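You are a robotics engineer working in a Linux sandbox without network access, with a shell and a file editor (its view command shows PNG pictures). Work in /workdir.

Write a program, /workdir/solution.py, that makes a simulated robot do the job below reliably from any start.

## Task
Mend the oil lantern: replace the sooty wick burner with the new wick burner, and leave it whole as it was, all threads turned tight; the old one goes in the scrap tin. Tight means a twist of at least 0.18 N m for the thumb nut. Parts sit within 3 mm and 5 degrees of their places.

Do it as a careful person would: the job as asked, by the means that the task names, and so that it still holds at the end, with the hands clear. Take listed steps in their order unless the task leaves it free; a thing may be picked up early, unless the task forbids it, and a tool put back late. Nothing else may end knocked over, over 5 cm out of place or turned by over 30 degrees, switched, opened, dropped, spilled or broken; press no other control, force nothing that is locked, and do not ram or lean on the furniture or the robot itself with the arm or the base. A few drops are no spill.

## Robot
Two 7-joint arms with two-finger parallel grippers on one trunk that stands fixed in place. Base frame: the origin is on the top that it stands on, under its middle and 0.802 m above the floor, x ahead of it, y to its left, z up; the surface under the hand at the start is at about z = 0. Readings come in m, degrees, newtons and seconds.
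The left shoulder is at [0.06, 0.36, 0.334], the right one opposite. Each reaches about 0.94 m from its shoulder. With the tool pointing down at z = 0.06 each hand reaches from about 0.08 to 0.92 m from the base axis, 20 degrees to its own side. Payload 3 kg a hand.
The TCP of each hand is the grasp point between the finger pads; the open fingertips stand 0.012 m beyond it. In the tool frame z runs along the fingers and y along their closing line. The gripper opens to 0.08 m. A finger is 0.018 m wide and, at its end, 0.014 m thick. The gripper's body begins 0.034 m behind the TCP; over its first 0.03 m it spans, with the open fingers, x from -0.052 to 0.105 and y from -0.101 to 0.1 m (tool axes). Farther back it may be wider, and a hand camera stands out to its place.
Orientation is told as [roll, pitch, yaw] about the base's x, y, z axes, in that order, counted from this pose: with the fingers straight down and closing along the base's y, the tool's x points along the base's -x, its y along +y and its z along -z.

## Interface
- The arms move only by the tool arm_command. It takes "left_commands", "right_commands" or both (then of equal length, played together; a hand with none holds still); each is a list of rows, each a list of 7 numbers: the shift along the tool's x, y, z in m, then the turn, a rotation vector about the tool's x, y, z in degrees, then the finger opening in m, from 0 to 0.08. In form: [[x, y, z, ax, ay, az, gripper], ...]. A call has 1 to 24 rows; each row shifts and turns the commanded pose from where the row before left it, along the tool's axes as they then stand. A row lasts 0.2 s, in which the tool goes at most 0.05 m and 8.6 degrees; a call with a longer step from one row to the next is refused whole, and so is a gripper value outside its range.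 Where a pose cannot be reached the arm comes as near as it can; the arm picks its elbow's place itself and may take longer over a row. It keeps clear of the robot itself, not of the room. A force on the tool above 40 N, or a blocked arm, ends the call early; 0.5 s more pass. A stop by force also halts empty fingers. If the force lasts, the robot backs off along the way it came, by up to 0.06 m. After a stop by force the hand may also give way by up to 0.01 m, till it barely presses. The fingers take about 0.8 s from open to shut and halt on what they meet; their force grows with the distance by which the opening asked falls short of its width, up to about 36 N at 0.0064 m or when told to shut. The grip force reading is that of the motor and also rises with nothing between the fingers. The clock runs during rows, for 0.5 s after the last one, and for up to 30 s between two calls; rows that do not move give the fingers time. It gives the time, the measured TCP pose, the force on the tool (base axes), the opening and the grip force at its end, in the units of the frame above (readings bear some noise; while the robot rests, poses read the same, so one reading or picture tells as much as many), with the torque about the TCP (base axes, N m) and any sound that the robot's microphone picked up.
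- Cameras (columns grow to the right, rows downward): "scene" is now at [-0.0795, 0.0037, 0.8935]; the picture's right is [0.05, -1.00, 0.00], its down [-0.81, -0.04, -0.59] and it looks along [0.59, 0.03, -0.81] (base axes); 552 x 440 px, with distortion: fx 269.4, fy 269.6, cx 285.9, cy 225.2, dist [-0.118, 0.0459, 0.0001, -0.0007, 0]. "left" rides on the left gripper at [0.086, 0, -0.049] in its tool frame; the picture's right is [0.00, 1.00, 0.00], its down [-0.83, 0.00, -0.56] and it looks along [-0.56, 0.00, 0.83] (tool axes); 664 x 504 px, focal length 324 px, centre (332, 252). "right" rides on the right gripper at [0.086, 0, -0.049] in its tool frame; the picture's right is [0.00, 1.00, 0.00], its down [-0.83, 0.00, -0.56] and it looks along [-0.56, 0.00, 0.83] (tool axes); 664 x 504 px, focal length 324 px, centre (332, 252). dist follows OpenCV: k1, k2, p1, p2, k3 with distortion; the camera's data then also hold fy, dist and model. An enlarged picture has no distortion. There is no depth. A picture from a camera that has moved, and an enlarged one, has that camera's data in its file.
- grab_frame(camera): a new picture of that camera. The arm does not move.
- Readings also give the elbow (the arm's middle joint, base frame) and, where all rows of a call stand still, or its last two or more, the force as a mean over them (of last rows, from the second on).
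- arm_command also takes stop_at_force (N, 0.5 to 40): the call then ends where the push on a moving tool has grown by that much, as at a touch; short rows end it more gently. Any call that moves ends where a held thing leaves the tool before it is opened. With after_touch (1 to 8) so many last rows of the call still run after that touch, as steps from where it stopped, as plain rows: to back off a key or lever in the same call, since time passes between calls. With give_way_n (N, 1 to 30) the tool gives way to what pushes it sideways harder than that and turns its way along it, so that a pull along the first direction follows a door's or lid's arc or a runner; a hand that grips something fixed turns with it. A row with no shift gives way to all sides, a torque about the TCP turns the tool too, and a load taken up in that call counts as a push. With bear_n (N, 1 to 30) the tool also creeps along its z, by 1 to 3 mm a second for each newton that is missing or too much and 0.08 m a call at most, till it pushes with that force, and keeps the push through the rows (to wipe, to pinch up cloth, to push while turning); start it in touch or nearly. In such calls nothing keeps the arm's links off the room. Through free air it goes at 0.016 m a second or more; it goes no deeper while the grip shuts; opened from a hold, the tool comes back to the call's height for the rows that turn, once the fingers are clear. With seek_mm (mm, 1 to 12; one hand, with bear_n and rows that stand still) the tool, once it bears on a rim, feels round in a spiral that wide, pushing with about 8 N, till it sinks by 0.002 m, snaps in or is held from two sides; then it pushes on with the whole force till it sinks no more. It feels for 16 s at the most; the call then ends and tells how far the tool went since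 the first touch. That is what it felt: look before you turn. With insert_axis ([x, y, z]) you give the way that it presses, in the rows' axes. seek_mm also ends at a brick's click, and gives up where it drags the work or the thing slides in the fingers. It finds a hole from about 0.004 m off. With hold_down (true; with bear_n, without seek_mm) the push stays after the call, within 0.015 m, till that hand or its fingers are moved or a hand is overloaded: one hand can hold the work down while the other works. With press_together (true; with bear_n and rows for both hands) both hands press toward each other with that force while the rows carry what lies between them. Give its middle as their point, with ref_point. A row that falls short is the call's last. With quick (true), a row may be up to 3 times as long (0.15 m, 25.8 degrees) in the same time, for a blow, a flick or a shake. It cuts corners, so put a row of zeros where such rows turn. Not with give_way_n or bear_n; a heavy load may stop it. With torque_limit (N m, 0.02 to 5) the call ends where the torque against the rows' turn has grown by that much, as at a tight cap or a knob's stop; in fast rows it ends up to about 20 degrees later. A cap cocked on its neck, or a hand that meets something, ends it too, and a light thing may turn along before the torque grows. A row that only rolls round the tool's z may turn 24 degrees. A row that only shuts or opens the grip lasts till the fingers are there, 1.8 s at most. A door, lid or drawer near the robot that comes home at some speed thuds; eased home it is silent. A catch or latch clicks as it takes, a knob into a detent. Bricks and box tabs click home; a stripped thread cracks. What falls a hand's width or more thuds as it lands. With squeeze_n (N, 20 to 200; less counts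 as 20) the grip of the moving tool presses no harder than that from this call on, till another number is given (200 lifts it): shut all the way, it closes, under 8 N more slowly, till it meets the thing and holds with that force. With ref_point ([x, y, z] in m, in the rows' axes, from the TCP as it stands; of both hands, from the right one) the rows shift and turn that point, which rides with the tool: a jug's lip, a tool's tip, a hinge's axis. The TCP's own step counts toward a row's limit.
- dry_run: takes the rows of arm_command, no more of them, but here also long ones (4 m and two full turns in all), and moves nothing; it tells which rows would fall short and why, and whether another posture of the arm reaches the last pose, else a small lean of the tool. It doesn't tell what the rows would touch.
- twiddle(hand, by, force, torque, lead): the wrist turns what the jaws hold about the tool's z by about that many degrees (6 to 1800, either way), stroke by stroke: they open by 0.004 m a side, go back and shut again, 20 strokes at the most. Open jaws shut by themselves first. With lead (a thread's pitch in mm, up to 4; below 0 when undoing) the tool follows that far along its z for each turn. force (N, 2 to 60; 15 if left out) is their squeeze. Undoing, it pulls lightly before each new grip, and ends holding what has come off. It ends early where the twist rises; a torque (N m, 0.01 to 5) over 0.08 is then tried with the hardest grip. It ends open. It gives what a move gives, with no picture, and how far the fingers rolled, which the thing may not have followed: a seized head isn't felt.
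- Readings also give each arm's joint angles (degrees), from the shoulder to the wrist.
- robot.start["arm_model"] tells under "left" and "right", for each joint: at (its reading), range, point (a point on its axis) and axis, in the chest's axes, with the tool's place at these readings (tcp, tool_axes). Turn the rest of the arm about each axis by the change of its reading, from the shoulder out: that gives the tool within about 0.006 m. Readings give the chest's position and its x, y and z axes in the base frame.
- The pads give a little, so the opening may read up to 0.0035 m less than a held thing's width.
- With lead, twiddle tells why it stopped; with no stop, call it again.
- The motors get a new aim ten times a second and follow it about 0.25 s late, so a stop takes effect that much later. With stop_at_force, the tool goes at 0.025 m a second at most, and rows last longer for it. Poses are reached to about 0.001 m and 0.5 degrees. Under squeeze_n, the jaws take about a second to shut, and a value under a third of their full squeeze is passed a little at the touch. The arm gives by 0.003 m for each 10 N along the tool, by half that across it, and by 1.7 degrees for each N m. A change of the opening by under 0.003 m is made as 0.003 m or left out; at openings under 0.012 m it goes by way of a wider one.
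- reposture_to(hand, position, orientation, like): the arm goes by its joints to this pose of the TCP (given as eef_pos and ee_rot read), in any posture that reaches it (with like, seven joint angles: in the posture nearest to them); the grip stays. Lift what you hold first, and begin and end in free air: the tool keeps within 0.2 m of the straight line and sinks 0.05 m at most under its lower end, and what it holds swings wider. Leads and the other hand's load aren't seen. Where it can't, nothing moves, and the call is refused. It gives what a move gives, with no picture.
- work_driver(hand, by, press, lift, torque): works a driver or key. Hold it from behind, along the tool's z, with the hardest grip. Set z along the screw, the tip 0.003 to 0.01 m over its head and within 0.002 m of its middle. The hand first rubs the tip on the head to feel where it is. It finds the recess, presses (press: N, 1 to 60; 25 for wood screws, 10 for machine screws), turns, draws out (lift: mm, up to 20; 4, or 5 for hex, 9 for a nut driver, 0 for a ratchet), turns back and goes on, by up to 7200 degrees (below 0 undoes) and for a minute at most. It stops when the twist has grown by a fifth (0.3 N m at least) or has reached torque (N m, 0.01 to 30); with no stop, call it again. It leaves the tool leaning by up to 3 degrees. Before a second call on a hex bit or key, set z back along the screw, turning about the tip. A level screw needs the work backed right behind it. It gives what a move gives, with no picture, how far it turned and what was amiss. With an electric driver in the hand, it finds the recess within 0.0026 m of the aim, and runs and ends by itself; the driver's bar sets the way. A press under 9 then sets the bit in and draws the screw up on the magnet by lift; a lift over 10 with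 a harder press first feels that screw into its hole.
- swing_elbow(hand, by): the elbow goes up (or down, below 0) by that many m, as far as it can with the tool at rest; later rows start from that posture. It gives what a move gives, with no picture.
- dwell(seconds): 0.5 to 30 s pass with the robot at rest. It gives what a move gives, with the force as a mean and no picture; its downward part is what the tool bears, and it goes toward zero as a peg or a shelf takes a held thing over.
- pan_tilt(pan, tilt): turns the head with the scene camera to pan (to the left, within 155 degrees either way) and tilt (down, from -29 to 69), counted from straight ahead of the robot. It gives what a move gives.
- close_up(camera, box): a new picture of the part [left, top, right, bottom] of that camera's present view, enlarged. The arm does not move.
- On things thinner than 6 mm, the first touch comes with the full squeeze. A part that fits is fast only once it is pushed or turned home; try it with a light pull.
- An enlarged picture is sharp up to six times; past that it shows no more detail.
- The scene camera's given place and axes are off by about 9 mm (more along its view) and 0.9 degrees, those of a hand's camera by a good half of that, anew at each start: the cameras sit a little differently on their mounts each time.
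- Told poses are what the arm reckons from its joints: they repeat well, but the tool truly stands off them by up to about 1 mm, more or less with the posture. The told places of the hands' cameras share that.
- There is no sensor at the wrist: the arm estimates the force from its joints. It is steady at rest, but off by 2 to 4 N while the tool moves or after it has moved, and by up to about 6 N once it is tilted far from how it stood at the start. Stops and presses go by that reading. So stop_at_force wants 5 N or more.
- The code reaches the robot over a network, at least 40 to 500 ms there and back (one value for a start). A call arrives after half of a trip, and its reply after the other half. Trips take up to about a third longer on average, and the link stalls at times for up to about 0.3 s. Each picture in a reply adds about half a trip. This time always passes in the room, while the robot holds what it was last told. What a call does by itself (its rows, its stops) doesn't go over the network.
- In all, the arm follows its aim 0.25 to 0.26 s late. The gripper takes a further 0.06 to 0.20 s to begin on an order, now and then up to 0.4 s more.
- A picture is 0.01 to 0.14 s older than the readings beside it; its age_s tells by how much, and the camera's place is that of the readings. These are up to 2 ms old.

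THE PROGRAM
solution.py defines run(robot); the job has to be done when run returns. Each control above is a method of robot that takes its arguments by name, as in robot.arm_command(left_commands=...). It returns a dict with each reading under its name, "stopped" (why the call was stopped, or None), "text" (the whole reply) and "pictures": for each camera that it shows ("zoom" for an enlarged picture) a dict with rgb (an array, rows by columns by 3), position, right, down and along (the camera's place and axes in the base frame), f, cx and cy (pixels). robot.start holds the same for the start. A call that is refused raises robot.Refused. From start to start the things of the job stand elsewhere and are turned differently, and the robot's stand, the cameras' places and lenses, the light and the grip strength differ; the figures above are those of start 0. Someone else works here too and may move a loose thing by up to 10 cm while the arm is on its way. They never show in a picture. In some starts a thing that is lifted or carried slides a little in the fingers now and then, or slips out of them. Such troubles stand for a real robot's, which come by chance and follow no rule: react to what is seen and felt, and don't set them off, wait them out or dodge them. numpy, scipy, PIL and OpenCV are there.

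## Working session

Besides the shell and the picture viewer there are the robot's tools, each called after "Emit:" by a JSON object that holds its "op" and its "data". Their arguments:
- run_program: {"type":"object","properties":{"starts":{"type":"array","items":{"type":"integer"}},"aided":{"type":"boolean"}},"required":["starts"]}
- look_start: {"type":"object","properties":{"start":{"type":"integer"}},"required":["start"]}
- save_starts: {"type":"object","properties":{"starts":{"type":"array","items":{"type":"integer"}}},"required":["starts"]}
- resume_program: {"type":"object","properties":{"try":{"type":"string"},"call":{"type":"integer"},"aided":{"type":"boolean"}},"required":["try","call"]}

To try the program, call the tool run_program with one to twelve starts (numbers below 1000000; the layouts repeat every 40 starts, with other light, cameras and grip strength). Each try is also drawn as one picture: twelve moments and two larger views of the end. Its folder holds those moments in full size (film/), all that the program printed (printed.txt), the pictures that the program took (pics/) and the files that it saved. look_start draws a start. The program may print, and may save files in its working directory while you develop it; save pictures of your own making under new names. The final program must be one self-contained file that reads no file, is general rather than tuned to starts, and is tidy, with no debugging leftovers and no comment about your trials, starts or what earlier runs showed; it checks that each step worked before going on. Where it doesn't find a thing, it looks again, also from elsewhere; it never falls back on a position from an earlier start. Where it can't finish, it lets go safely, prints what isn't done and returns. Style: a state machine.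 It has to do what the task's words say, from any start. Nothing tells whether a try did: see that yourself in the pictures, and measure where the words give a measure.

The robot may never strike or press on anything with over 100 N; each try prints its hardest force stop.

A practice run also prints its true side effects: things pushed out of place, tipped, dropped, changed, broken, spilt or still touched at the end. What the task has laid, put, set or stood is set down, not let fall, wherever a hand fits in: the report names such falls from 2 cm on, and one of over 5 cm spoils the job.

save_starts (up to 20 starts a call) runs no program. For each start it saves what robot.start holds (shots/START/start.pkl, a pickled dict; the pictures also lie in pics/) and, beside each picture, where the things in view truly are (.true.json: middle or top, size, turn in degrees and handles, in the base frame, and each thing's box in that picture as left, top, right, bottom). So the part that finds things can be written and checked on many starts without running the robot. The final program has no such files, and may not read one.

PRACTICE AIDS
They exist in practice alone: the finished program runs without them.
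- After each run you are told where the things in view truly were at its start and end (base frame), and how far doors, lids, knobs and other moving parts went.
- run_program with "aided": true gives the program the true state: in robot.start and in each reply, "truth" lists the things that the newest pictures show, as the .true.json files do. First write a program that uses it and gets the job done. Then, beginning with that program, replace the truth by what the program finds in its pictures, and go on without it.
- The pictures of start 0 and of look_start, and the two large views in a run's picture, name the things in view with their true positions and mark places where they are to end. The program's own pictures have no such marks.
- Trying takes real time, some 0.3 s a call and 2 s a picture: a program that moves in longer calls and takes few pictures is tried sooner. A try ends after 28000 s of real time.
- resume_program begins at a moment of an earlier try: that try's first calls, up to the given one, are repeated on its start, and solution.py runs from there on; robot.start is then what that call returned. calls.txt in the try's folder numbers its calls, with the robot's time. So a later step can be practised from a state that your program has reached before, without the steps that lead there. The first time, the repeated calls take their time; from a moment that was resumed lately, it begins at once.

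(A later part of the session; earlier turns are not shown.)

```bash
cd /workdir/dev; sed -n 900,1476p core.py
```

```text
    def see_held(self, view):
        """Measures how the held thing sits in the fingers, then screens it off in the view."""
        thing, hand = self.held, view.hand
        shifts = lattice(ticks(0.006, 0.001), (0,), ticks(0.009, 0.001)) @ hand[:3, :3].T
        slack = np.array((0.001, 0.005, 0.005, 3, 1, 3) if thing.kind is HOOD else (0.005, 0.001, 0.005, 0.3, 2, 0))
        seen = locate([view], thing.kind.shape, [hand @ self.grasp], shifts, slack * (1, 1, 1, 0, 0, 1), blur=2)
        guesses = [hand @ stance((0, 0, 0), yaw, pitch) @ self.grasp
                   for pitch in ticks(21, 3) for yaw in ticks(28 * (thing.kind is HOOD), 4)]
        swung = locate([view], thing.kind.shape, guesses, shifts, slack, blur=2, tries=6)
        if swung.quality > seen.quality + 0.08:
            seen = swung
        if seen.quality < max(thing.kind.sure, 0.3):
            thing.astray = True
            raise Setback(f"cannot make out the {thing.name} in the fingers")
        self.grasp = inv(hand) @ seen.pose
        for part in thing.kind.shape:
            view.screen(carry(seen.pose, part.points))

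    def see_standing(self, thing, view):
        """Brings the pose of a loose, upright thing up to date; tells how far it was off."""
        before = thing.pose
        seen = search([view], thing.kind.shape, [before[:3, 3]], yaw_of(before) + ticks(20, 10) if thing.kind is HOOD else None)
        if seen.quality < thing.kind.sure:
            thing.astray = True
            raise Setback(f"the {thing.name} does not stand where it should")
        thing.pose = seen.pose
        return norm((seen.pose - before)[:2, 3])

    def see_seated(self, thing, views):
        """Measures a thing on its seat; gives its pose."""
        seen = fit(views, thing.kind.shape, self.bench.seat_of(thing), RISING, (10, 6, 3, 2))
        if seen.quality < 0.75 * thing.kind.sure:
            thing.pose, thing.fitted, thing.astray = self.bench.seat_of(thing), False, True
            raise Setback(f"cannot make out the {thing.name} on its seat")
        if thing.kind is NUT:
            thing.rise = seen.pose[2, 3] - (self.bench.lantern @ thing.seat)[2, 3]
        return seen.pose

    def see_fallen(self, thing, views, places, tilts):
        """Seeks a thing any way up, at these places and on the lantern, but not where its like are known to be."""
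        bench, cue = self.bench, thing.kind.shape[0].cue
        shape = [part._replace(cue=part.cue or cue) for part in thing.kind.shape]
        avoid = [points_of(other.kind.shape, bench.pose_of(other)).mean(0) for other in bench.things
                 if other is not thing and other.kind.shape[0].cue == cue]
        if cue in ("green", "glass"):
            greens = placed(FRAME, bench.lantern) + placed(HOOD.shape, bench.pose_of(bench.hood)) * (thing is not bench.hood)
            for view, part in product(views, greens):
                view.paint_out(part.points)

        def credible(pose):
            in_view = sum(view.shows(view.pixels(points_of(shape, pose))).mean() for view in views)
            return bench.could_rest(thing, pose) * min(in_view / 2, 1)

        offsets = ticks(0.05, 0.004)
        return locate(views, shape, bench.ways_to_lie(thing, places, tilts), lattice(offsets, offsets), FREE,
                      tries=24, avoid=avoid + self.false_leads, credible=credible)

    # ---- moving

    def travel_height(self):
        return self.bench.lantern_top() + 0.025 + (norm(self.grasp[:3, 3]) if self.held else 0.012)

    def go(self, target, pace=0.04, **options):
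        """Goes straight to the target; where it is stopped, it backs away along the way it came."""
        start = self.hand.aim
        stopped = self.hand.move(target, min(pace, 0.02) if self.held else pace, **options)
        self.check_grip()
        if stopped:
            self.bench.blocked.append(target)
            self.hand.move(start, 0.01)
            raise Setback("the hand was stopped on its way")

    def rise(self, pace=0.04):
        if self.hand.aim[2, 3] < self.travel_height() - 0.002:
            self.go(raised(self.hand.aim, self.travel_height() - self.hand.aim[2, 3]), pace)

    def travel(self, target):
        """Goes up, across over the top of the lantern, and down to the target."""
        self.rise()
        self.go(raised(target, max(self.travel_height() - target[2, 3], 0)))
        if target[2, 3] < self.travel_height() - 0.001:
            self.go(target)

    def unwind(self):
        """Brings the arm back to an easy posture if the elbow has drifted aside, high over the table."""
        if abs(self.hand.reading("joint angles")[2]) > 35 and not self.held:
            self.rise()
            self.hand.move(stance(SURVEY_PLACES[0]))
            self.hand.reposture(SURVEY_PLACES[0], EASY_POSTURE)

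    def check_grip(self):
        thing = self.held
        if thing and ("left the tool" in str(self.hand.reply["stopped"]) or self.hand.width < 0.45 * thing.kind.width):
            self.held, thing.pose, thing.astray = None, self.hand.pose @ self.grasp, True
            raise Setback(f"the {thing.name} slipped out of the fingers")

    def pinch(self, thing):
        width = self.hand.grip(0.0, squeeze_n=thing.kind.squeeze)
        if abs(width - thing.kind.width) > (0.5 * thing.kind.width if thing.astray else 0.004):
            raise Setback(f"the fingers did not close on the {thing.name}")
        return width

    def take(self, thing, pose, target):
        """Brings the open fingers round the thing at this pose, takes hold of it and lifts it."""
        self.go(target, 0.005, stop_at_force=8)
        self.pinch(thing)
        self.now_holding(thing, pose)
        self.go(self.hand.aim @ rigid((0, 0, 0.05 if thing.astray else 0.02)), 0.003, stop_at_force=12)
        self.rise(0.01)

    def now_holding(self, thing, pose):
        if thing.kind is not HOOD and not thing.astray:
            pose = stance(pose[:3, 3], yaw_of(self.hand.pose))
        self.held, self.grasp = thing, inv(self.hand.pose) @ pose
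        thing.pose, thing.fitted = pose, False

    def lower(self, target, beyond=0.002):
        """Lowers the held thing till it bears, twice if that was early; tells how far above the target that was."""
        for _ in range(2):
            self.hand.press(self.hand.aim[2, 3] - target[2, 3] + beyond, 5)
            self.check_grip()
            short = self.hand.pose[2, 3] - target[2, 3]
            if short < 0.0015:
                break
        return short

    def set_down(self, target, floor):
        """Sets the held thing down by touch, on a floor at this height, with the hand over this target."""
        thing = self.held
        gap = min(lowest(thing.kind.shape, target @ self.grasp), target[2, 3] - 0.015) - floor
        target = raised(target, -gap)
        self.travel(raised(target, 0.045))
        self.go(raised(target, 0.014), 0.005, stop_at_force=8)
        if self.lower(target, 0.008) > 0.012:
            self.bench.blocked.append(target)
            raise Setback(f"something is in the way of the {thing.name}")
        pose = self.hand.pose @ self.grasp
        thing.pose = pose if thing.astray else stance((*pose[:2, 3], floor), yaw_of(pose))
        self.let_go()

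    def open_fingers(self):
        self.hand.row_to(raised(self.hand.aim, max(self.hand.pose[2, 3] - self.hand.aim[2, 3], 0)))
        self.hand.grip(self.held.kind.gap)
        self.held = None

    def let_go(self):
        kind = self.held.kind
        self.open_fingers()
        self.go(raised(self.hand.aim, kind.height - kind.grip + 0.035), 0.01)

    def holding_at(self, pose, yaw):
        """The pose of the hand, at about this yaw, that brings the held thing to that upright pose."""
        return stance(pose[:3, 3], yaw + 90 * round(yaw_of(self.grasp) / 90)) @ inv(self.grasp)

    def hover_at_seat(self, thing, turn=0):
        """Brings the hand over a thing's seat and checks where the lantern is; gives the yaw to work at.

        With something in it, the hand goes a little farther, so that the camera sees past that.
        """
        bench, beyond = self.bench, rigid((0.025 + 0.3 * thing.kind.height if self.held else 0, 0, 0))
        for _ in range(3):
            self.travel(stance((*bench.seat_of(thing)[:2, 3], self.travel_height()), bench.seat_yaw(thing) + turn) @ beyond)
            view = self.look()
            if self.held:
                self.see_held(view)
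            if self.see_lantern(view) < 0.004:
                return bench.seat_yaw(thing) + turn
        raise Setback("the lantern does not keep still")

    def feel_in(self, target, lead_in):
        """Tries the held thing on its seat at one spot after another; tells whether it went in."""
        for offset in PECKS:
            above = rigid(offset) @ raised(target, lead_in + 0.004)
            if self.hand.aim[2, 3] < above[2, 3]:
                self.go(raised(self.hand.aim, above[2, 3] - self.hand.aim[2, 3]), 0.002)
            self.go(raised(above, 0.001), 0.002, stop_at_force=8)
            short = self.lower(target)
            if short < min(0.45 * lead_in, 0.003):
                return True
            if short > lead_in + 0.003:
                break
        return False

    def dip_in(self, target):
        """Leads the chimney into its ring edge first, so that the ring's wall centres it; tells whether it went in."""
        edge = target @ self.grasp @ rigid((0, 0.0275, 0))

        def tilted(slide, lift, tilt):
            return edge @ rigid((0, slide, lift), (-tilt, 0, 0)) @ inv(edge) @ target

        self.go(tilted(-0.004, CHIMNEY.lead_in + 0.004, 10), 0.003, stop_at_force=8)
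        self.lower(tilted(-0.004, 0.005, 10))
        lift = self.hand.pose[2, 3] - tilted(-0.004, 0, 10)[2, 3] + 0.0005
        for slide, tilt in ((0.001, 10), (0.0015, 5), (0.002, 0)):
            self.go(tilted(slide, lift, tilt), 0.002, stop_at_force=12)
        return self.lower(target) < 0.003

    # ---- working a nut

    def centre_on(self, nut, turn):
        """Measures the nut on its stud and brings the open fingers round it, at this turn from the line of the posts."""
        for _ in range(3):
            view = self.look()
            self.see_lantern(view)
            pose = self.see_seated(nut, [view])
            yaw = yaw_of(self.bench.lantern) + turn
            target = stance(pose[:3, 3] + (0, 0, NUT.grip), yaw + 180 * round((yaw_of(self.hand.aim) - yaw) / 180))
            if self.hand.aim[2, 3] - target[2, 3] < 0.01:
                self.go(target, 0.005)
                return pose
            self.go(target, 0.005, stop_at_force=8)
        raise Setback(f"the fingers do not get round the {nut.name}")

    def stroke(self, nut, angle, **options):
        start = yaw_of(self.hand.aim)
        self.pinch(nut)
        self.hand.roll(angle)
        if options:
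            self.hand.send(**options)
        self.roll_back(start)

    def roll_back(self, yaw):
        self.hand.gap = NUT.gap
        self.hand.row()
        self.hand.roll(yaw - yaw_of(self.hand.aim))
        self.hand.send()

    def comes_free(self, nut, pose):
        """Lifts the nut a little. If the lantern comes along, it puts both back."""
        self.pinch(nut)
        self.hand.roll(STROKE / 2)
        self.hand.send()
        self.see_lantern(self.look())
        self.now_holding(nut, pose)
        start = self.hand.aim
        self.go(raised(start, 0.004), 0.001)
        view, shape = self.look(), self.bench.lantern_shape()
        view.screen(points_of(NUT.shape, view.hand @ self.grasp))
        stayed, came = (fit([view], shape, raised(self.bench.lantern, lift), TURNING, (4, 3, 2)) for lift in (0, 0.004))
        if came.quality > stayed.quality:
            self.go(start, 0.001)
            self.held, nut.fitted = None, True
            self.roll_back(yaw_of(start) - STROKE / 2)
        return not nut.fitted

    def twist(self):
        """Rolls the hand on by a small step; gives the torque that the wrist then reads."""
        self.hand.roll(-STROKE / 9, 5)
        self.hand.send()
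        return self.hand.reading("wrist_torque")[2]

    def turn_till_tight(self, nut, idle):
        """Makes one stroke in small steps, bearing down so that the lantern stays put.

        The nut is tight once the wrist feels the twist and the nut holds against the hand, that is,
        once its knurls force the jaws apart or it takes the lantern along.
        """
        before, twists, widths = yaw_of(self.bench.lantern), [], [self.pinch(nut)]
        self.hand.row_to(raised(self.hand.aim, -0.0025))
        for _ in range(9):
            twists.append(self.twist() - idle)
            widths.append(self.hand.width)
            if max(twists) > 0.75 * TIGHT:
                self.see_lantern(self.look())
                holds = widths[-1] - min(widths) > 0.0005 or before - yaw_of(self.bench.lantern) > 2.5
                if holds and max(twists) > TIGHT:
                    return True
        return False

    # ---- states of the job

    def survey(self):
        bench = self.bench
        Hand(self.robot, "left").move(stance(IDLE_PLACE))
        self.travel(stance(SURVEY_PLACES[0]))
        self.mount, self.grey = np.eye(4), grey_of(self.robot.grab_frame(camera="right")["pictures"]["right"])
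        self.overview = self.look_over_table()
        guesses = [stance((x, y, LEVEL), yaw) for x in (0.52, 0.62, 0.72) for y in ticks(0.2, 0.1) - 0.15 for yaw in ticks(12, 3)]
        board = locate(self.overview, BOARD, guesses, lattice(ticks(0.05, 0.01), ticks(0.05, 0.01)), TURNING, blur=5)
        bench.board = board.pose
        view = self.overview[self.visits[State.SURVEY] % len(self.overview)]
        lantern = search([view], bench.lantern_shape(), bench.all_over(), np.arange(-20, 160, 15), blur=5)
        if board.quality < 0.1 or lantern.quality < 0.25:
            raise Setback("cannot find the lantern on the board")
        bench.lantern = lantern.pose
        return State.CALIBRATE

    def calibrate(self):
        """Finds where the camera really sits on the hand, from views of the lantern all round."""
        bench, shape, views = self.bench, self.bench.lantern_shape(), []
        for yaw, aside, height in ((-20, 0.06, 0.29), (40, -0.06, 0.29), (110, 0.06, 0.27), (190, -0.05, 0.27),
                                   (160, 0, 0.23), (85, 0, 0.23), (10, 0, 0.23)):
            self.travel(bench.leaning(np.r_[bench.lantern[:2, 3] + aside * unit(yaw + 90), height], yaw))
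            views.append(self.look())
            if len(views) == 1:
                bench.lantern = search(views, shape, [bench.lantern[:3, 3]], yaw_of(bench.lantern) + ticks(10, 5)).pose
        seen = fit(views, shape, bench.lantern, TURNING, (30, 30, 20, 15, 10, 6, 4, 3, 2, 2), (0.01,) * 3 + (1,) * 3)
        if seen.quality < 0.7:
            raise Setback("the views of the lantern do not agree")
        bench.lantern, self.mount = seen.pose, inv(views[0].told) @ views[0].camera
        self.first_yaw = yaw_of(seen.pose)
        self.overview += views
        return State.TAKE_STOCK

    def take_stock(self):
        """Finds the tin, the new burner and the bare parts of the board, and allots the parking spots."""
        bench, views = self.bench, self.overview
        for view in views:
            view.camera = view.told @ self.mount
        bench.board = fit(views[:len(SURVEY_PLACES)], BOARD, bench.board, TURNING, (12, 8, 4, 2)).pose
        cells = carry(bench.board, lattice(*(ticks(half - 0.015, 0.005) for half in BOARD_HALF)))
        bare = np.zeros(len(cells), bool)
        for view in views:
            pixels = view.pixels(cells)
            bare |= view.shows(pixels) & (sample(view.cue("grey"), pixels[:, None])[:, 0] > 0.7)
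            for part in bench.lantern_shape():
                view.screen(carry(bench.lantern, part.points))
        tin = search(views, TIN, bench.all_over(), np.arange(0, 180, 15), blur=5)
        if tin.quality < 0.3:
            raise Setback("cannot find the scrap tin")
        new = search(views, NEW_BURNER.shape, bench.all_over())
        bench.tin, bench.new.pose, bench.new.astray = tin.pose, new.pose, new.quality < NEW_BURNER.sure
        if not bench.new.astray:
            bare |= norm(cells - new.pose[:3, 3], axis=1) < NEW_BURNER.radius + 0.006
        bench.clutter = cells[~bare, :2]
        for thing in (bench.chimney, bench.hood, *bench.nuts):
            thing.spot = bench.free_spot(thing)
        return State.NEXT_TASK

    def next_task(self):
        if not self.tasks:
            return State.FIND_LANTERN if self.lantern_lost else State.INSPECT
        thing, goal = self.tasks[0]
        if not self.held and self.hand.gap != thing.kind.gap:
            self.hand.grip(thing.kind.gap)
        self.rise(0.01)
        self.unwind()
        if self.lantern_lost:
            return State.FIND_LANTERN
        if self.held:
            return State.STAND_UP if thing.astray and goal is not State.SCRAP else goal
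        if thing.astray:
            return State.HUNT
        if not thing.fitted:
            return State.PICK_UP
        if thing.kind is NUT:
            return State.SCREW_DOWN if goal is State.FIT else State.UNSCREW
        return self.task_done() if goal is State.FIT else State.TAKE_OFF

    def unscrew(self):
        nut, goal = self.tasks[0]
        self.hover_at_seat(nut, -STROKE / 2)
        spare = 0
        for _ in range(24):
            pose = self.centre_on(nut, -STROKE / 2)
            spare += nut.rise > THREAD_LENGTH - 0.0007
            if spare > 3 and self.comes_free(nut, pose):
                self.go(raised(self.hand.aim, 0.01), 0.002, stop_at_force=12)
                self.rise(0.01)
                return goal
            for _ in range(2):
                self.stroke(nut, STROKE)
        raise Setback(f"the {nut.name} does not come loose")

    def take_off(self):
        thing, goal = self.tasks[0]
        yaw = self.hover_at_seat(thing)
        seat = self.bench.seat_of(thing)
        self.take(thing, seat, stance(seat[:3, 3] + (0, 0, thing.kind.grip), yaw))
        return goal

    def pick_up(self):
        bench, (thing, goal) = self.bench, self.tasks[0]
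        self.see_standing(thing, self.look_at(thing.pose[:3, 3], bench.pick_yaw(thing)))
        if not bench.stands_free(thing):
            return State.RETRIEVE
        yaw = bench.pick_yaw(thing)
        self.travel(stance(thing.pose[:3, 3] + (0, 0, thing.kind.height + 0.035), yaw))
        if self.see_standing(thing, self.look()) > 0.008:
            raise Setback(f"the {thing.name} has been moved")
        self.take(thing, thing.pose, stance(thing.pose[:3, 3] + (0, 0, thing.kind.grip), yaw))
        return goal

    def park(self):
        thing = self.held
        thing.spot = self.bench.free_spot(thing)
        self.set_down(self.holding_at(rigid(thing.spot), self.bench.best_yaw(thing.spot, thing)), LEVEL)
        self.see_standing(thing, self.look())
        return self.task_done()

    def scrap(self):
        bench, old = self.bench, self.held
        places = bench.tin[:3, 3] + lattice(ticks(0.1, 0.1), ticks(0.1, 0.1))
        views = [self.look_at(bench.tin[:3, 3], bench.bearing(bench.tin[:3, 3]))]
        if self.visits[State.SCRAP] > 1:
            views, places = views + self.look_over_table(), bench.all_over()
        seen = search(views, TIN, places, np.arange(0, 180, 15), blur=5)
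        if seen.quality < 0.3:
            raise Setback("cannot find the scrap tin")
        bench.tin = seen.pose
        yaw = bench.best_yaw(bench.tin[:3, 3], old, [yaw_of(bench.tin) + 90])
        self.set_down(bench.leaning(bench.tin[:3, 3], yaw), LEVEL + TIN_FLOOR)
        if old.astray:
            return State.HUNT
        self.see_standing(old, self.look())
        return self.task_done() if bench.is_in_tin(old) else State.HUNT

    def fit(self):
        thing, bench = self.held, self.bench
        is_nut, lead_in = thing.kind is NUT, thing.kind.lead_in
        thing.rise = THREAD_LENGTH * is_nut
        yaw = self.hover_at_seat(thing, STROKE / 2 * is_nut)
        target = self.holding_at(bench.seat_of(thing), yaw)
        self.go(raised(target, self.hand.aim[2, 3] - target[2, 3]))
        self.go(raised(target, lead_in + 0.012), 0.005, stop_at_force=8)
        if not (self.dip_in(target) if thing is bench.chimney else self.feel_in(target, lead_in)):
            thing.astray = self.visits[State.FIT] % 2 == 0  # every other time, it is taken afresh
            raise Setback(f"the {thing.name} does not go into its place")
        thing.fitted = True
        if is_nut:
            axis = (self.hand.aim @ self.grasp)[:3, 3]
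            for _ in range(12):
                self.hand.row_to(rigid(axis, (0, 0, -STROKE / 12)) @ rigid(-axis) @ self.hand.aim)
            self.hand.send()
            self.open_fingers()
            self.roll_back(yaw)
            return State.SCREW_DOWN
        self.let_go()
        if thing is not bench.chimney:  # the glass does not show against the base; the hood's seating proves it
            self.see_seated(thing, [self.look()])
        return self.task_done()

    def screw_down(self):
        nut = self.tasks[0].thing
        if norm(self.hand.aim[:3, 3] - self.bench.seat_of(nut)[:3, 3]) > 0.025:
            self.hover_at_seat(nut, STROKE / 2)
        rises = []
        while len(rises) < 5 or rises[-5] - rises[-1] > 0.0008:
            self.centre_on(nut, STROKE / 2)
            rises.append(nut.rise)
            if nut.rise < 0.001:
                return State.TIGHTEN
            for _ in range(2):
                self.stroke(nut, -STROKE, torque_limit=0.35)
        if nut.rise < 0.002:
            return State.TIGHTEN
        print(f"The {nut.name} does not run down its thread, so it is started again.")
        return State.UNSCREW

    def tighten(self):
        nut, start = self.tasks[0].thing, yaw_of(self.hand.aim)
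        idle = np.mean([self.twist() for _ in range(9)])
        self.roll_back(start)
        for _ in range(10):
            tight = self.turn_till_tight(nut, idle)
            self.hand.grip(NUT.gap)
            self.roll_back(start)
            self.centre_on(nut, STROKE / 2)
            if tight and nut.rise < 0.002:
                self.rise(0.01)
                nut.rise = 0.0
                return self.task_done()
        raise Setback(f"the {nut.name} does not tighten")

    def inspect(self):
        bench = self.bench
        views = self.look_around(bench.lantern[:3, 3])
        self.see_lantern(views[1])
        for thing in (bench.hood, *bench.nuts):
            self.tasks.append(Task(thing, State.FIT))
            if abs(self.see_seated(thing, views) - bench.lantern @ thing.seat)[:3, 3].max() > 0.003:
                raise Setback(f"the {thing.name} does not sit in its place")
            self.tasks.pop()
        if abs(yaw_of(bench.lantern) - self.first_yaw) > 15:
            return State.TURN_BACK
        print("The lantern is mended.")
        return State.WITHDRAW

    def withdraw(self):
        """Sets down what the hand still holds, and takes the hand out of the way."""
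        if self.held:
            spot = self.bench.free_spot(self.held)
            self.set_down(stance(spot, self.bench.best_yaw(spot, self.held)), LEVEL)
        if self.hand.gap == 0:
            self.hand.grip(min(self.hand.width + 0.012, FULLY_OPEN))
        self.travel(stance(SURVEY_PLACES[0]))
        return State.DONE

    # ---- states for putting things right

    def find_lantern(self):
        bench = self.bench
        seen = search(self.look_over_table(), bench.lantern_shape(), bench.all_over(), yaw_of(bench.lantern) + ticks(75, 15), blur=5)
        if seen.quality < 0.3:
            raise Setback("cannot find the lantern")
        bench.lantern, self.lantern_lost = seen.pose, False
        return State.NEXT_TASK

    def hunt(self):
        """Looks for a stray thing around its last place, then all over the table, and sees how it lies."""
        bench, (thing, goal) = self.bench, self.tasks[0]
        thing.astray, place, turn = True, np.r_[thing.pose[:2, 3], LEVEL], -15 * (self.visits[State.HUNT] % 3)
        enough = max(0.8 * thing.kind.sure, CHIMNEY.sure)
        self.unwind()
        views = self.look_around(place, turn)
        seen = self.see_fallen(thing, views, place + lattice((-0.05, 0.05), (-0.05, 0.05)), range(0, 181, 30))
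        if seen.quality < enough:
            views += self.look_over_table()
            lead = self.see_fallen(thing, views, bench.all_over(0.1) - (0, 0, LEVEL / 2), (0, 90)).pose
            place = np.r_[points_of(thing.kind.shape, lead).mean(0)[:2], LEVEL]
            seen = self.see_fallen(thing, self.look_around(place, turn), [place, place - (0, 0, LEVEL)], range(0, 181, 30))
            if seen.quality < enough:
                self.false_leads.append(points_of(thing.kind.shape, lead).mean(0))
                raise Setback(f"cannot find the {thing.name}")
        thing.pose = right_way_up(seen.pose, thing.pose) if thing is bench.chimney else seen.pose
        if bench.is_seated(thing):
            thing.fitted, thing.astray = True, False
            thing.rise = max(thing.pose[2, 3] - (bench.lantern @ thing.seat)[2, 3], 0) * (thing.kind is NUT)
            return State.NEXT_TASK
        if goal is State.SCRAP and bench.is_in_tin(thing):
            return self.task_done()
        if not bench.stands_free(thing):
            return State.RETRIEVE
        thing.pose, thing.astray = stance((*thing.pose[:2, 3], LEVEL), yaw_of(thing.pose)), False
        return self.task_done() if goal is State.PARK else State.PICK_UP

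    def retrieve(self):
        thing = self.tasks[0].thing
        thing.astray = True
        target = self.bench.way_to_take(thing)
        if target is None:
            return State.SHOVE
        self.travel(raised(target @ rigid((0, 0, 0.05)), 0.03))
        self.go(target @ rigid((0, 0, 0.05)), 0.005, stop_at_force=8)
        self.take(thing, thing.pose, target)
        return State.NEXT_TASK

    def shove(self):
        thing = self.tasks[0].thing
        start, end = self.bench.way_to_shove(thing)
        self.hand.grip(0.0)
        self.travel(raised(start, 0.06))
        self.go(start, 0.005, stop_at_force=8)
        if self.hand.move(end, 0.004, stop_at_force=10):
            self.bench.blocked.append(end)
        thing.pose = end @ inv(start) @ thing.pose
        self.go(start, 0.01)
        self.rise()
        return State.NEXT_TASK

    def stand_up(self):
        self.set_down(self.bench.way_to_stand(self.held, self.grasp), LEVEL)
        return State.HUNT

    def turn_back(self):
        """Turns the whole lantern back by its knob, after the work on the nuts has dragged it round."""
        bench, turn = self.bench, self.first_yaw - yaw_of(self.bench.lantern)
        knob = stance(bench.seat_of(bench.hood)[:3, 3] + (0, 0, HOOD.grip), bench.seat_yaw(bench.nuts[0]))
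        self.hand.grip(HOOD.gap)
        self.travel(raised(knob, 0.04))
        self.go(knob, 0.005, stop_at_force=8)
        self.pinch(bench.hood)
        self.hand.roll(np.clip(turn, -40, 40), 2)
        self.hand.send()
        self.hand.grip(HOOD.gap)
        return State.FIND_LANTERN

    def give_up(self):
        for thing, goal in self.tasks:
            print(f"Not done: {goal.name.lower()} the {thing.name}.")
        if not self.tasks:
            print("Not done: the lantern did not pass the last look.")
        return State.WITHDRAW


def run(robot):
    Job(robot).run()
```

```bash
cd /workdir; ls -d */ ; ls runs 2>/dev/null | tail -30; cat dev/hook.py; cat dev/inj2.py; cat dev/lg.sh; cat dev/rc.py
```

```text
__pycache__/
dev/
pics/
runs/
shots/
start0/
v/
031_start24
032_start19
032_start21
032_start25
032_start26
032_start27
032_start28
032_start29
032_start30
033_start25
034_start21
034_start25
034_start26
035_start21
036_start0
036_start31
036_start32
036_start33
036_start34
036_start36
036_start38
036_start39
037_start1
037_start2
037_start3
037_start4
037_start5
037_start6
037_start7
037_start8


# ======== dev hooks ========
import pickle as _pk, time as _tm, traceback as _tb
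np.set_printoptions(precision=4, suppress=True, linewidth=220)
_LOG = open('log.txt', 'w')
_S = dict(n=0, truth=None, recs=[], t=0.0)
def _log(*a): print(*a, file=_LOG, flush=True)
_print = print
def print(*a, **k):
    _print(*a, **k)
    if 'file' not in k: _print('!!!!', *a, file=_LOG, flush=True)
def _fmt(p): return f"({p[0,3]*1000:.1f},{p[1,3]*1000:.1f},{p[2,3]*1000:.1f}) y{angles(p)[0]:.1f} p{angles(p)[1]:.1f} r{angles(p)[2]:.1f}"
_SH = {'lantern base': 'L', 'new wick burner': 'new', 'glass chimney': 'ch', 'lantern hood': 'hd', 'thumb nut': 'n', 'sooty wick burner': 'old', 'scrap tin': 'tin'}
class _Proxy:
    def __init__(s, r): s._r = r; s.start = r.start; s.Refused = r.Refused; s.last = {}
    def __getattr__(s, name):
        f = getattr(s._r, name)
        def call(**k):
            rep = f(**k); _S['n'] += 1
            if name in ('grab_frame', 'close_up'):
                for p in rep['pictures'].values(): p['n'] = _S['n']
                if 'truth' in rep:
                    _log(f"#{_S['n']} T", ' '.join(f"{_SH[t['name']]}({t['centre'][0]*1000:.0f},{t['centre'][1]*1000:.0f},{t['foot_top_z'][0]*1000:.0f} y{t['yaw']:.0f}{' t%d' % t['tilt'] if t['tilt'] else ''})" for t in rep['truth'] if t['name'] in _SH and 'centre' in t))
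                else: _log(f"#{_S['n']} pic")
            else:
                _S['t'] = rep['time_s']
                if name != 'arm_command': _log(f"#{_S['n']} {name} {k} J{rep['right_joint angles']} {rep['right_eef_pos']} {rep['right_ee_rot']} {rep['stopped']}")
            return rep
        return call
_vi = View.__init__
def _view_init(s, picture, hand, mount, grey):
    _vi(s, picture, hand, mount, grey); s.n = picture.get('n', 0); s.grey = grey; s.off = np.array(picture['position']) - s.told[:3, 3]
View.__init__ = _view_init
_send = Hand.send
def _send2(s, **o):
    aim = s.aim.copy(); n = len(s.rows); r = _send(s, **o); rep = s.reply
    extra = ' | '.join(l for l in rep['text'].split('\n') if not l.startswith(('chest', 'head', 'left', 'right', 'time', 'stops so far')))
    _log(f"#{_S['n']} {rep['time_s']:.0f}s {s.side[0]} {n}r {_fmt(aim)} e{np.round((s.pose-aim)[:3,3]*1000,1)} {np.round(angles(s.pose)-angles(aim),1)} F{s.reading('ft_force')} Tz{s.reading('wrist_torque')[2]} w{s.reading('width')*1000:.1f}/{s.gap*1000:.0f} J{','.join('%.0f' % j for j in s.reading('joint angles'))} {' '.join(f'{k[:4]}{v}' for k, v in o.items())} {extra.replace('(right hand)', '')[:110]}")
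    return r
Hand.send = _send2
_depth = [0]
def _wrapfit(f, name):
    def g(views, shape, *a, **k):
        _depth[0] += 1; t0 = _tm.process_time()
        try: r = f(views, shape, *a, **k)
        finally: _depth[0] -= 1
        if not _depth[0]:
            who = _tb.extract_stack()[-2].name; extra = f' tilt{tilt_of(r.pose):.0f} head{heading_of(r.pose[:3,2]):.0f} mid{np.round(points_of(shape, r.pose).mean(0)*1000)}' if who == 'see_fallen' else ''
            _log(f"    [{len(_S['recs'])}] {who}.{name} {[v.n for v in views]} {_fmt(r.pose)} q{r.quality:.2f} {_tm.process_time()-t0:.1f}s{extra}")
            _S['recs'].append(dict(who=who, name=name, views=[dict(n=v.n, camera=v.camera, told=v.told, hand=v.hand, off=v.off, grey=v.grey, screens=[h.corners for h in v.screens]) for v in views], shape=[tuple(p) for p in shape], args=a, kw={x: y for x, y in k.items() if x != 'credible'}, pose=r.pose, q=r.quality))
        return r
    return g
fit = _wrapfit(fit, 'fit'); locate = _wrapfit(locate, 'locate'); search = _wrapfit(search, 'search')
_RESUME = None; _SNAPS = {}
def _snap(s, name):
    import copy
    pick = lambda o: {k: v for k, v in vars(o).items() if isinstance(v, (np.ndarray, float, int)) or k in ('offsets', 'false_leads')}
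    th = s.bench.things
    _SNAPS[_S['n']] = copy.deepcopy(dict(state=name, job=pick(s), bench=pick(s.bench), things=[{k: v for k, v in vars(t).items() if k != 'kind'} for t in th],
        tasks=[(th.index(t), g.name) for t, g in s.tasks], held=th.index(s.held) if s.held else None, aim=s.hand.aim, gap=s.hand.gap))
def _restore(s):
    global _RESUME
    d, _RESUME = _RESUME, None
    th = s.bench.things
    vars(s).update(d['job']); vars(s.bench).update(d['bench'])
    for t, v in zip(th, d['things']): vars(t).update(v)
    s.tasks = [Task(th[i], State[g]) for i, g in d['tasks']]
    s.held = None if d['held'] is None else th[d['held']]
    s.hand.aim, s.hand.gap = d['aim'], d['gap']
    return _first(s, State[d['state'].upper()])
def _first(s, state): return state
def _wrapstate(name):
    f = getattr(Job, name)
    def g(s):
        _log(f"== {name.upper()} {s.tasks[0].thing.name if s.tasks else ''} t={_S['t']:.0f} call {_S['n']}")
        if name == 'survey' and _RESUME: return _restore(s)
        _snap(s, name)
        r = f(s)
        if name == 'calibrate': _log('mount', _fmt(s.mount))
        if name == 'take_stock': _log('spots', [t.spot for t in s.bench.things], 'clutter', len(s.bench.clutter))
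        return r
    setattr(Job, name, g)
for _st in State:
    if _st is not State.DONE: _wrapstate(_st.name.lower())
_sh = Job.see_held
def _sh2(s, *a, **k):
    r = _sh(s, *a, **k); _log('      grasp', _fmt(s.grasp)); return r
Job.see_held = _sh2
def run(robot):
    try: Job(_Proxy(robot)).run()
    except Exception:
        _log(_tb.format_exc()); raise
    finally: _pk.dump(_S['recs'], open('recs.pkl', 'wb')); _pk.dump(_SNAPS, open('snaps.pkl', 'wb'))

# ======== test drops over the lantern ========
_PLAN = None
def _plan(s):
    rng = np.random.default_rng(int(abs(s.robot.start['right_eef_pos'][0]) * 1e4) + _SEED)
    return {int(10 - k): rng.uniform(0.1, 1) for k in rng.choice(_TASKS, _COUNT, replace=False)}
_go = Job.go
def _go2(s, target, pace=0.04, **o):
    global _PLAN
    if _PLAN is None: _PLAN = _plan(s); _log('plan', _PLAN)
    way = (target - s.hand.aim)[:3, 3]
    if s.held and abs(way[2]) > 0.021 and norm(way[:2]) < 0.01 and len(s.tasks) in _PLAN and norm((target - s.bench.lantern)[:2, 3]) < 0.07:
        share = _PLAN.pop(len(s.tasks))
        c = coordinates(s.hand.aim); c += share * (coordinates(target) - c)
        _go(s, stance(c[:3], *c[3:]), pace)
        if s.held:
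            s.hand.grip(min(s.held.kind.gap + 0.01, 0.08)); s.hand.move(raised(s.hand.aim, max(0.03, s.travel_height() - s.hand.aim[2, 3]))); s.hand.grip(0.0)
            _log('TESTDROP', s.held.name, share)
            s.held.pose = stance(c[:3], *c[3:]) @ s.grasp
            s.check_grip()
    return _go(s, target, pace, **o)
Job.go = _go2
_SEED, _COUNT, _TASKS = 0, 3, list(range(10))
#!/bin/bash
# lg.sh run 'state regex' nlines [occurrence] [truth filter]
f=$(ls -d /workdir/runs/$1*|head -1)/log.txt
n=$(grep -nE "$2" $f | sed -n "${4:-1}p" | cut -d: -f1)
sed -n "$((n-${6:-0})),$((n+$3))p" $f | python3 -c "
import sys,re
keep='${5:-}'.split(',')
for l in sys.stdin:
    l=l.rstrip()
    m=re.match(r'(#\d+ T) (.*)',l)
    if m and keep!=['']: l=m[1]+' '+' '.join(x for x in re.findall(r'\w+\(.*?\)',m[2]) if x.split('(')[0] in keep)
    l=re.sub(r'the force on the tool changed.*','force',l).replace('stopped in ','').replace(' p0.0 r0.0','').replace(' p-0.0 r0.0','').replace(' p0.0 r-0.0','').replace(' p-0.0 r-0.0','')
    print(re.sub(r'(?<=[\[ ]) +','',l)[:190])
"
# recovery digest
import sys,re,glob,os
K={'first thumb nut':'n','second thumb nut':'n','hood':'hd','chimney':'ch','sooty burner':'old','new burner':'new'}
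for r in sys.argv[1:]:
  for d in sorted(glob.glob(f'/workdir/runs/{r}*')):
    L=open(d+'/log.txt').read().split('\n');T='';key='';out=[];st='';prev='';pecks=0
    for l in L:
        m=re.match(r'== (\w+) (.*) t=(\d+) call (\d+)',l)
        if m:
            if st=='FIT' and pecks>2: out.append(f'   {name}: {pecks} presses')
            st,name=m[1],m[2];key=K.get(name,'');pecks=0
            if st in('RETRIEVE','STAND_UP','FIND_LANTERN','SHOVE'): out.append(f'   {st}@{m[4]}')
        if l.startswith('TESTDROP'): out.append(l[:50])
        if 'stop5' in l: pecks+=1
        m=re.match(r'#\d+ T (.*)',l)
        if m: T=' '.join(x for x in re.findall(r'\w+\(.*?\)',m[1]) if x.split('(')[0]==key)
        if l.startswith('!!!!') and 'mended' not in l:
            m=re.match(r'(#\d+) \S+ r \S+ \((.*?)\).*?e\[(.*?)\]',prev)
            p=[round(float(a)+float(b)) for a,b in zip(m[2].split(','),m[3].split())] if m else ''
            out.append(f'{l[5:]} {m[1] if m else ""} at {p}')
        if 'see_fallen' in l: out.append('   '+re.sub(r'\s+',' ',l.split('see_fallen.locate')[0]+l[l.index(' q'):])+' T '+T)
        if 'leant' in l or 'passed its limit' in l or 'blocked' in l or 'heard' in l and 'left the tool' not in l: out.append('   '+l.split()[0]+' '+st+' '+re.sub(r'.*w\d+\.\d/\d+','',l)[:80])
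        if re.match(r'#\d+ \d+s',l): prev=l
    if out: print('---',d.split('/')[-1]); print('\n'.join(out[:int(os.environ.get('N',24))]))
```

```bash
cd /workdir/dev; N=30 python3 rc.py 037_start1 037_start4 037_start7; ./lg.sh 037_start2 '== UNSCREW' 40 2 n,L
```

```text
--- 037_start1
TESTDROP second thumb nut 0.21512003293715687
UNSCREW: the second thumb nut slipped out of the fingers #229 at [711, -128, 232]
    [80] q0.89 5.6s tilt0 head-51 mid[ 711. -129. 169.] T n(763,-358,10 y55) n(711,-129,161 y115)
TAKE_OFF: the lantern is not where it was #277 at [679, -173, 228]
   FIND_LANTERN@278
TESTDROP sooty burner 0.22542672054035634
TAKE_OFF: the sooty burner slipped out of the fingers #324 at [747, -166, 214]
    [108] q0.79 4.3s tilt1 head-87 mid[ 748. -165. 73.] T old(748,-166,50 y145)
TESTDROP new burner 0.570016616265458
FIT: the new burner slipped out of the fingers #366 at [747, -166, 214]
    [117] q0.66 4.4s tilt1 head-102 mid[ 748. -166. 73.] T new(748,-166,50 y120)
   FIND_LANTERN@785
   FIND_LANTERN@805
   FIND_LANTERN@825
   FIND_LANTERN@845
   FIND_LANTERN@865
--- 037_start4
TESTDROP first thumb nut 0.6981493353231774
UNSCREW: the first thumb nut slipped out of the fingers #124 at [565, -132, 250]
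    [43] q0.94 5.8s tilt0 head-88 mid[ 565. -132. 169.] T n(565,-133,161 y160) n(535,-33,155 y107)
UNSCREW: the lantern is not where it was #172 at [541, -30, 227]
   FIND_LANTERN@173
UNSCREW: cannot make out the second thumb nut on its seat #180 at [560, -131, 227]
    [71] q0.92 4.7s tilt1 head-20 mid[ 469. -180. 163.] T n(700,-259,10 y-179) n(469,-180,155 y-152)
   RETRIEVE@188
   #196 RETRIEVE  J13,-4,12,147,1,37,44  stopped in row 3 : the force on the tool passed its limi
RETRIEVE: the hand was stopped on its way #196 at [466, -179, 188]
   STAND_UP@198
   #201 STAND_UP  J-8,22,-7,108,3,48,-3  stopped in row 6 : the force on the tool passed its limi
STAND_UP: the hand was stopped on its way #202 at [670, -520, 231]
   STAND_UP@202
   #205 STAND_UP  J22,38,11,84,-8,58,4  stopped in row 7 : the force on the tool passed its limit
STAND_UP: the hand was stopped on its way #206 at [678, 0, 231]
   STAND_UP@206
   #209 STAND_UP  J-22,13,0,124,-1,42,-120  stopped in row 6 : the force on the tool passed its l
STAND_UP: the hand was stopped on its way #211 at [580, -560, 232]
   STAND_UP@211
   #213 STAND_UP  J-18,28,13,102,-8,48,-174  stopped in row 7 : the force on the tool passed its 
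STAND_UP: the second thumb nut slipped out of the fingers #213 at [723, -432, 191]
    [72] q0.29 5.4s tilt152 head-39 mid[ 649. -367. 26.] T n(700,-259,10 y-179) n(762,-465,156 y57)
    [73] q0.41 13.8s tilt86 head166 mid[ 697. -179. 29.] T n(700,-259,10 y-179) n(762,-465,156 y57)
    [74] q0.36 4.6s tilt25 head37 mid[ 697. -181. 25.] T n(700,-259,10 y-179) n(762,-465,156 y57)
   RETRIEVE@235
   STAND_UP@243
   #245 STAND_UP  J-4,27,0,101,-12,52,100  stopped in row 6 : the force on the tool passed its li
STAND_UP: the hand was stopped on its way #246 at [709, -430, 232]
   STAND_UP@246
--- 037_start7
TESTDROP first thumb nut 0.7931414136790612
UNSCREW: the first thumb nut slipped out of the fingers #124 at [585, -120, 254]
    [44] q0.68 5.8s tilt90 head55 mid[ 595. -110. 168.] T n(595,-110,150 y145 t90) n(659,-47,155 y46)
   RETRIEVE@131
   STAND_UP@137
STAND_UP: the first thumb nut slipped out of the fingers #138 at [652, -289, 233]
    [45] q0.80 5.3s tilt177 head85 mid[ 579. -334. 18.] T n(580,-335,10 y-22 t180) n(659,-47,155 y46)
   RETRIEVE@146
   STAND_UP@154
    [46] q0.69 5.6s tilt92 head102 mid[ 759. -171. 22.] T n(759,-172,10 y14 t90) n(659,-47,155 y46)
   RETRIEVE@167
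   #172 RETRIEVE  J25,56,-12,80,14,46,-93 sque200 the right forearm leant on something, up to 5 N
   #173 RETRIEVE  J26,50,-12,82,12,49,-93 stop12 the right forearm leant on something, up to 6 N
   STAND_UP@174
    [47] q0.63 4.4s tilt90 head139 mid[ 762. -504. 23.] T n(762,-505,10 y50 t90) n(659,-47,155 y46)
   RETRIEVE@188
RETRIEVE: the first thumb nut slipped out of the fingers #196 at [733, -480, 216]
    [48] q0.49 4.4s tilt127 head-32 mid[ 697. -536. 23.] T n(702,-539,6 y54 t90) n(659,-47,155 y46)
   RETRIEVE@206
   STAND_UP@213
    [49] q0.88 6.0s tilt177 head46 mid[ 757. -289. 18.] T n(757,-290,10 y116 t180) n(659,-47,155 y46)
   RETRIEVE@227
   STAND_UP@235
   #243 HUNT  J-25,44,0,77,55,83,57  the right wrist leant on something, up to 10 N | stopped
   #244 HUNT  J-25,61,2,71,56,76,49  the right wrist leant on something, up to 6 N
HUNT: the hand was stopped on its way #244 at [755, -499, 62]
   #245 NEXT_TASK  J-25,46,1,77,55,82,56  the right wrist leant on something, up to 12 N | stopped
NEXT_TASK: the hand was stopped on its way #246 at [755, -500, 62]
   #247 NEXT_TASK  J-26,46,2,77,54,81,56  the right wrist leant on something, up to 11 N | stopped
NEXT_TASK: the hand was stopped on its way #248 at [754, -499, 61]
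== UNSCREW first thumb nut t=265 call 131
#132 276s r 21r (711.0,-183.3,227.2) y24.0 e[0. 0.7 0.1] [0.1 -0.2 0.1] F[0.5 -2.5 -0.5] Tz-0.07 w36.0/36 J2,28,15,96,-8,57,-4
#133 T L(730,-135,10 y69) n(711,-183,161 y127) n(748,-86,155 y69)
 [44] see_lantern.fit [133] (729.7,-134.5,10.0) y69.2 q0.86 0.1s
#134 T L(730,-135,10 y69) n(711,-183,161 y127) n(748,-86,155 y69)
 [45] see_lantern.fit [134] (729.7,-134.4,10.0) y69.2 q0.87 0.1s
 [46] see_seated.fit [134] (710.9,-183.3,161.8) y69.2 q0.80 0.0s
#135 281s r 14r (711.0,-183.3,178.8) y24.2 e[-0.1 0.1 -0.3] [-0.1 -0.2 0.1] F[1.9 -0.5 -0.3] Tz0.05 w36.0/36 J3,32,14,97,-10,52,-3 stop8
#136 T L(730,-135,10 y69) n(711,-183,161 y127) n(748,-86,155 y69)
 [47] see_lantern.fit [136] (729.6,-135.1,10.0) y68.8 q0.77 0.1s
 [48] see_seated.fit [136] (711.2,-183.4,161.5) y68.8 q0.73 0.0s
#137 283s r 2r (711.2,-183.3,178.5) y23.8 e[-0.2 -0.8 0. ] [-0.2 0.5 -0.2] F[2. -1. -0.9] Tz-0.01 w36.0/36 J3,32,14,97,-10,53,-3
#138 284s r 2r (711.1,-183.7,178.5) y23.7 p0.3 r-0.1 e[-0.2 -0.1 0. ] [-0.1 0.2 0. ] F[1.5 0.1 -0.7] Tz0.0 w23.8/0 J3,32,14,97,-10,53,-3 sque200
#139 287s r 12r (711.1,-183.7,178.5) y23.7 p0.3 r-0.1 e[0.4 -0.2 -0.5] [-0.1 -0.2 0.1] F[1.4 -0.6 -0.1] Tz-0.05 w36.5/36 J2,32,15,97,-10,52,-3
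#140 289s r 2r (711.1,-183.7,178.5) y23.7 p0.3 r-0.1 e[0.1 1.1 -0.6] [0. -0.2 0.2] F[2.2 1.4 0. ] Tz-0.01 w24.1/0 J2,32,15,97,-10,52,-3 sque200
#141 292s r 12r (711.1,-183.7,178.5) y23.7 p0.3 r-0.1 e[0.3 0. 0. ] [0. 0.1 0.1] F[1.1 0.2 -0.7] Tz0.0 w35.7/36 J2,32,15,97,-10,52,-2
#142 T L(678,-225,10 y-128) n(710,-184,161 y-69) n(646,-265,155 y-128)
 [49] see_lantern.fit [142] (729.3,-135.2,10.0) y68.2 q0.36 0.1s
 [50] see_lantern.locate [142] (733.6,-137.2,10.0) y63.0 q0.37 0.6s
 [51] see_seated.fit [142] (710.0,-183.4,161.4) y63.0 q0.84 0.0s
#143 295s r 5r (710.0,-183.4,178.4) y18.0 e[0.2 -0.1 -0.4] [0. -0.1 -0.1] F[0.3 -0.6 -0.8] Tz0.01 w35.7/36 J3,32,14,97,-10,52,3
#144 296s r 2r (710.1,-183.4,178.2) y18.0 p-0.1 r-0.1 e[0.2 -0.3 -0.2] [0. -0. -0.] F[0.6 -0.7 -0.8] Tz-0.01 w24.6/0 J3,32,14,97,-10,52,3 sque200
#145 300s r 11r (710.1,-183.4,178.2) y18.0 p-0.1 r-0.1 e[0.5 -0.2 -0.2] [-0.3 0.1 0.1] F[1.2 -1. 1.3] Tz0.0 w36.0/36 J3,32,14,97,-10,52,3
#146 301s r 2r (710.1,-183.4,178.2) y18.0 p-0.1 r-0.1 e[0.7 -1.1 -0.3] [-0.2 0.1 0.1] F[1.8 -3.1 1.4] Tz-0.01 w24.4/0 J3,32,14,97,-10,52,3 sque200
#147 304s r 11r (710.1,-183.4,178.2) y18.0 p-0.1 r-0.1 e[0.4 0.1 -0.3] [-0.1 0.1 0.2] F[1.8 -1.4 0. ] Tz0.05 w35.7/36 J4,32,13,97,-9,52,3
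#148 T L(762,-175,10 y10) n(711,-183,161 y69) n(813,-166,155 y10)
 [52] see_lantern.fit [148] (734.5,-137.1,10.0) y62.7 q0.35 0.1s
 [53] see_lantern.locate [148] (734.5,-137.1,10.0) y62.7 q0.35 0.6s
!!!! UNSCREW: the lantern is not where it was
== NEXT_TASK first thumb nut t=304 call 148
#149 308s r 9r (710.5,-183.3,227.2) y17.9 p0.0 r0.1 e[-0.5 0.2 0.4] [0.2 0. -0.1] F[1. -1. -1.] Tz-0.08 w35.7/36 J3,28,14,96,-8,57,2
== FIND_LANTERN first thumb nut t=308 call 149
#150 311s r 12r (470.0,-150.0,420.0) y-0.0 e[-0.5 0.6 -0.2] [-0.1 -0.3 -0. ] F[1.2 -1.3 -1.6] Tz0.03 w35.7/36 J5,-19,20,125,7,73,22
#151 T L(762,-175,10 y10) n(711,-183,161 y69) n(813,-166,155 y10)
#152 314s r 9r (470.0,-330.0,420.0) y-0.0 e[0.2 -0.1 0.1] [0.1 0.2 -0.2] F[0.7 1.3 -0.8] Tz-0.06 w35.7/36 J-2,-27,5,133,2,74,2
#153 T L(762,-175,10 y10) n(711,-183,161 y69) n(813,-166,155 y10)
#154 318s r 14r (470.0,30.0,420.0) y0.0 e[-0.5 0.1 0.6] [-0. 0.2 0. ] F[1.7 -1.5 -1.1] Tz0.06 w35.7/36 J12,1,32,105,-0,75,44
#155 T L(762,-175,10 y10) n(711,-183,161 y69) n(813,-166,155 y10)
 [54] find_lantern.search [151, 153, 155] (762.1,-174.0,10.0) y9.6 q0.78 15.6s
== NEXT_TASK first thumb nut t=318 call 155
== UNSCREW first thumb nut t=318 call 155
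```

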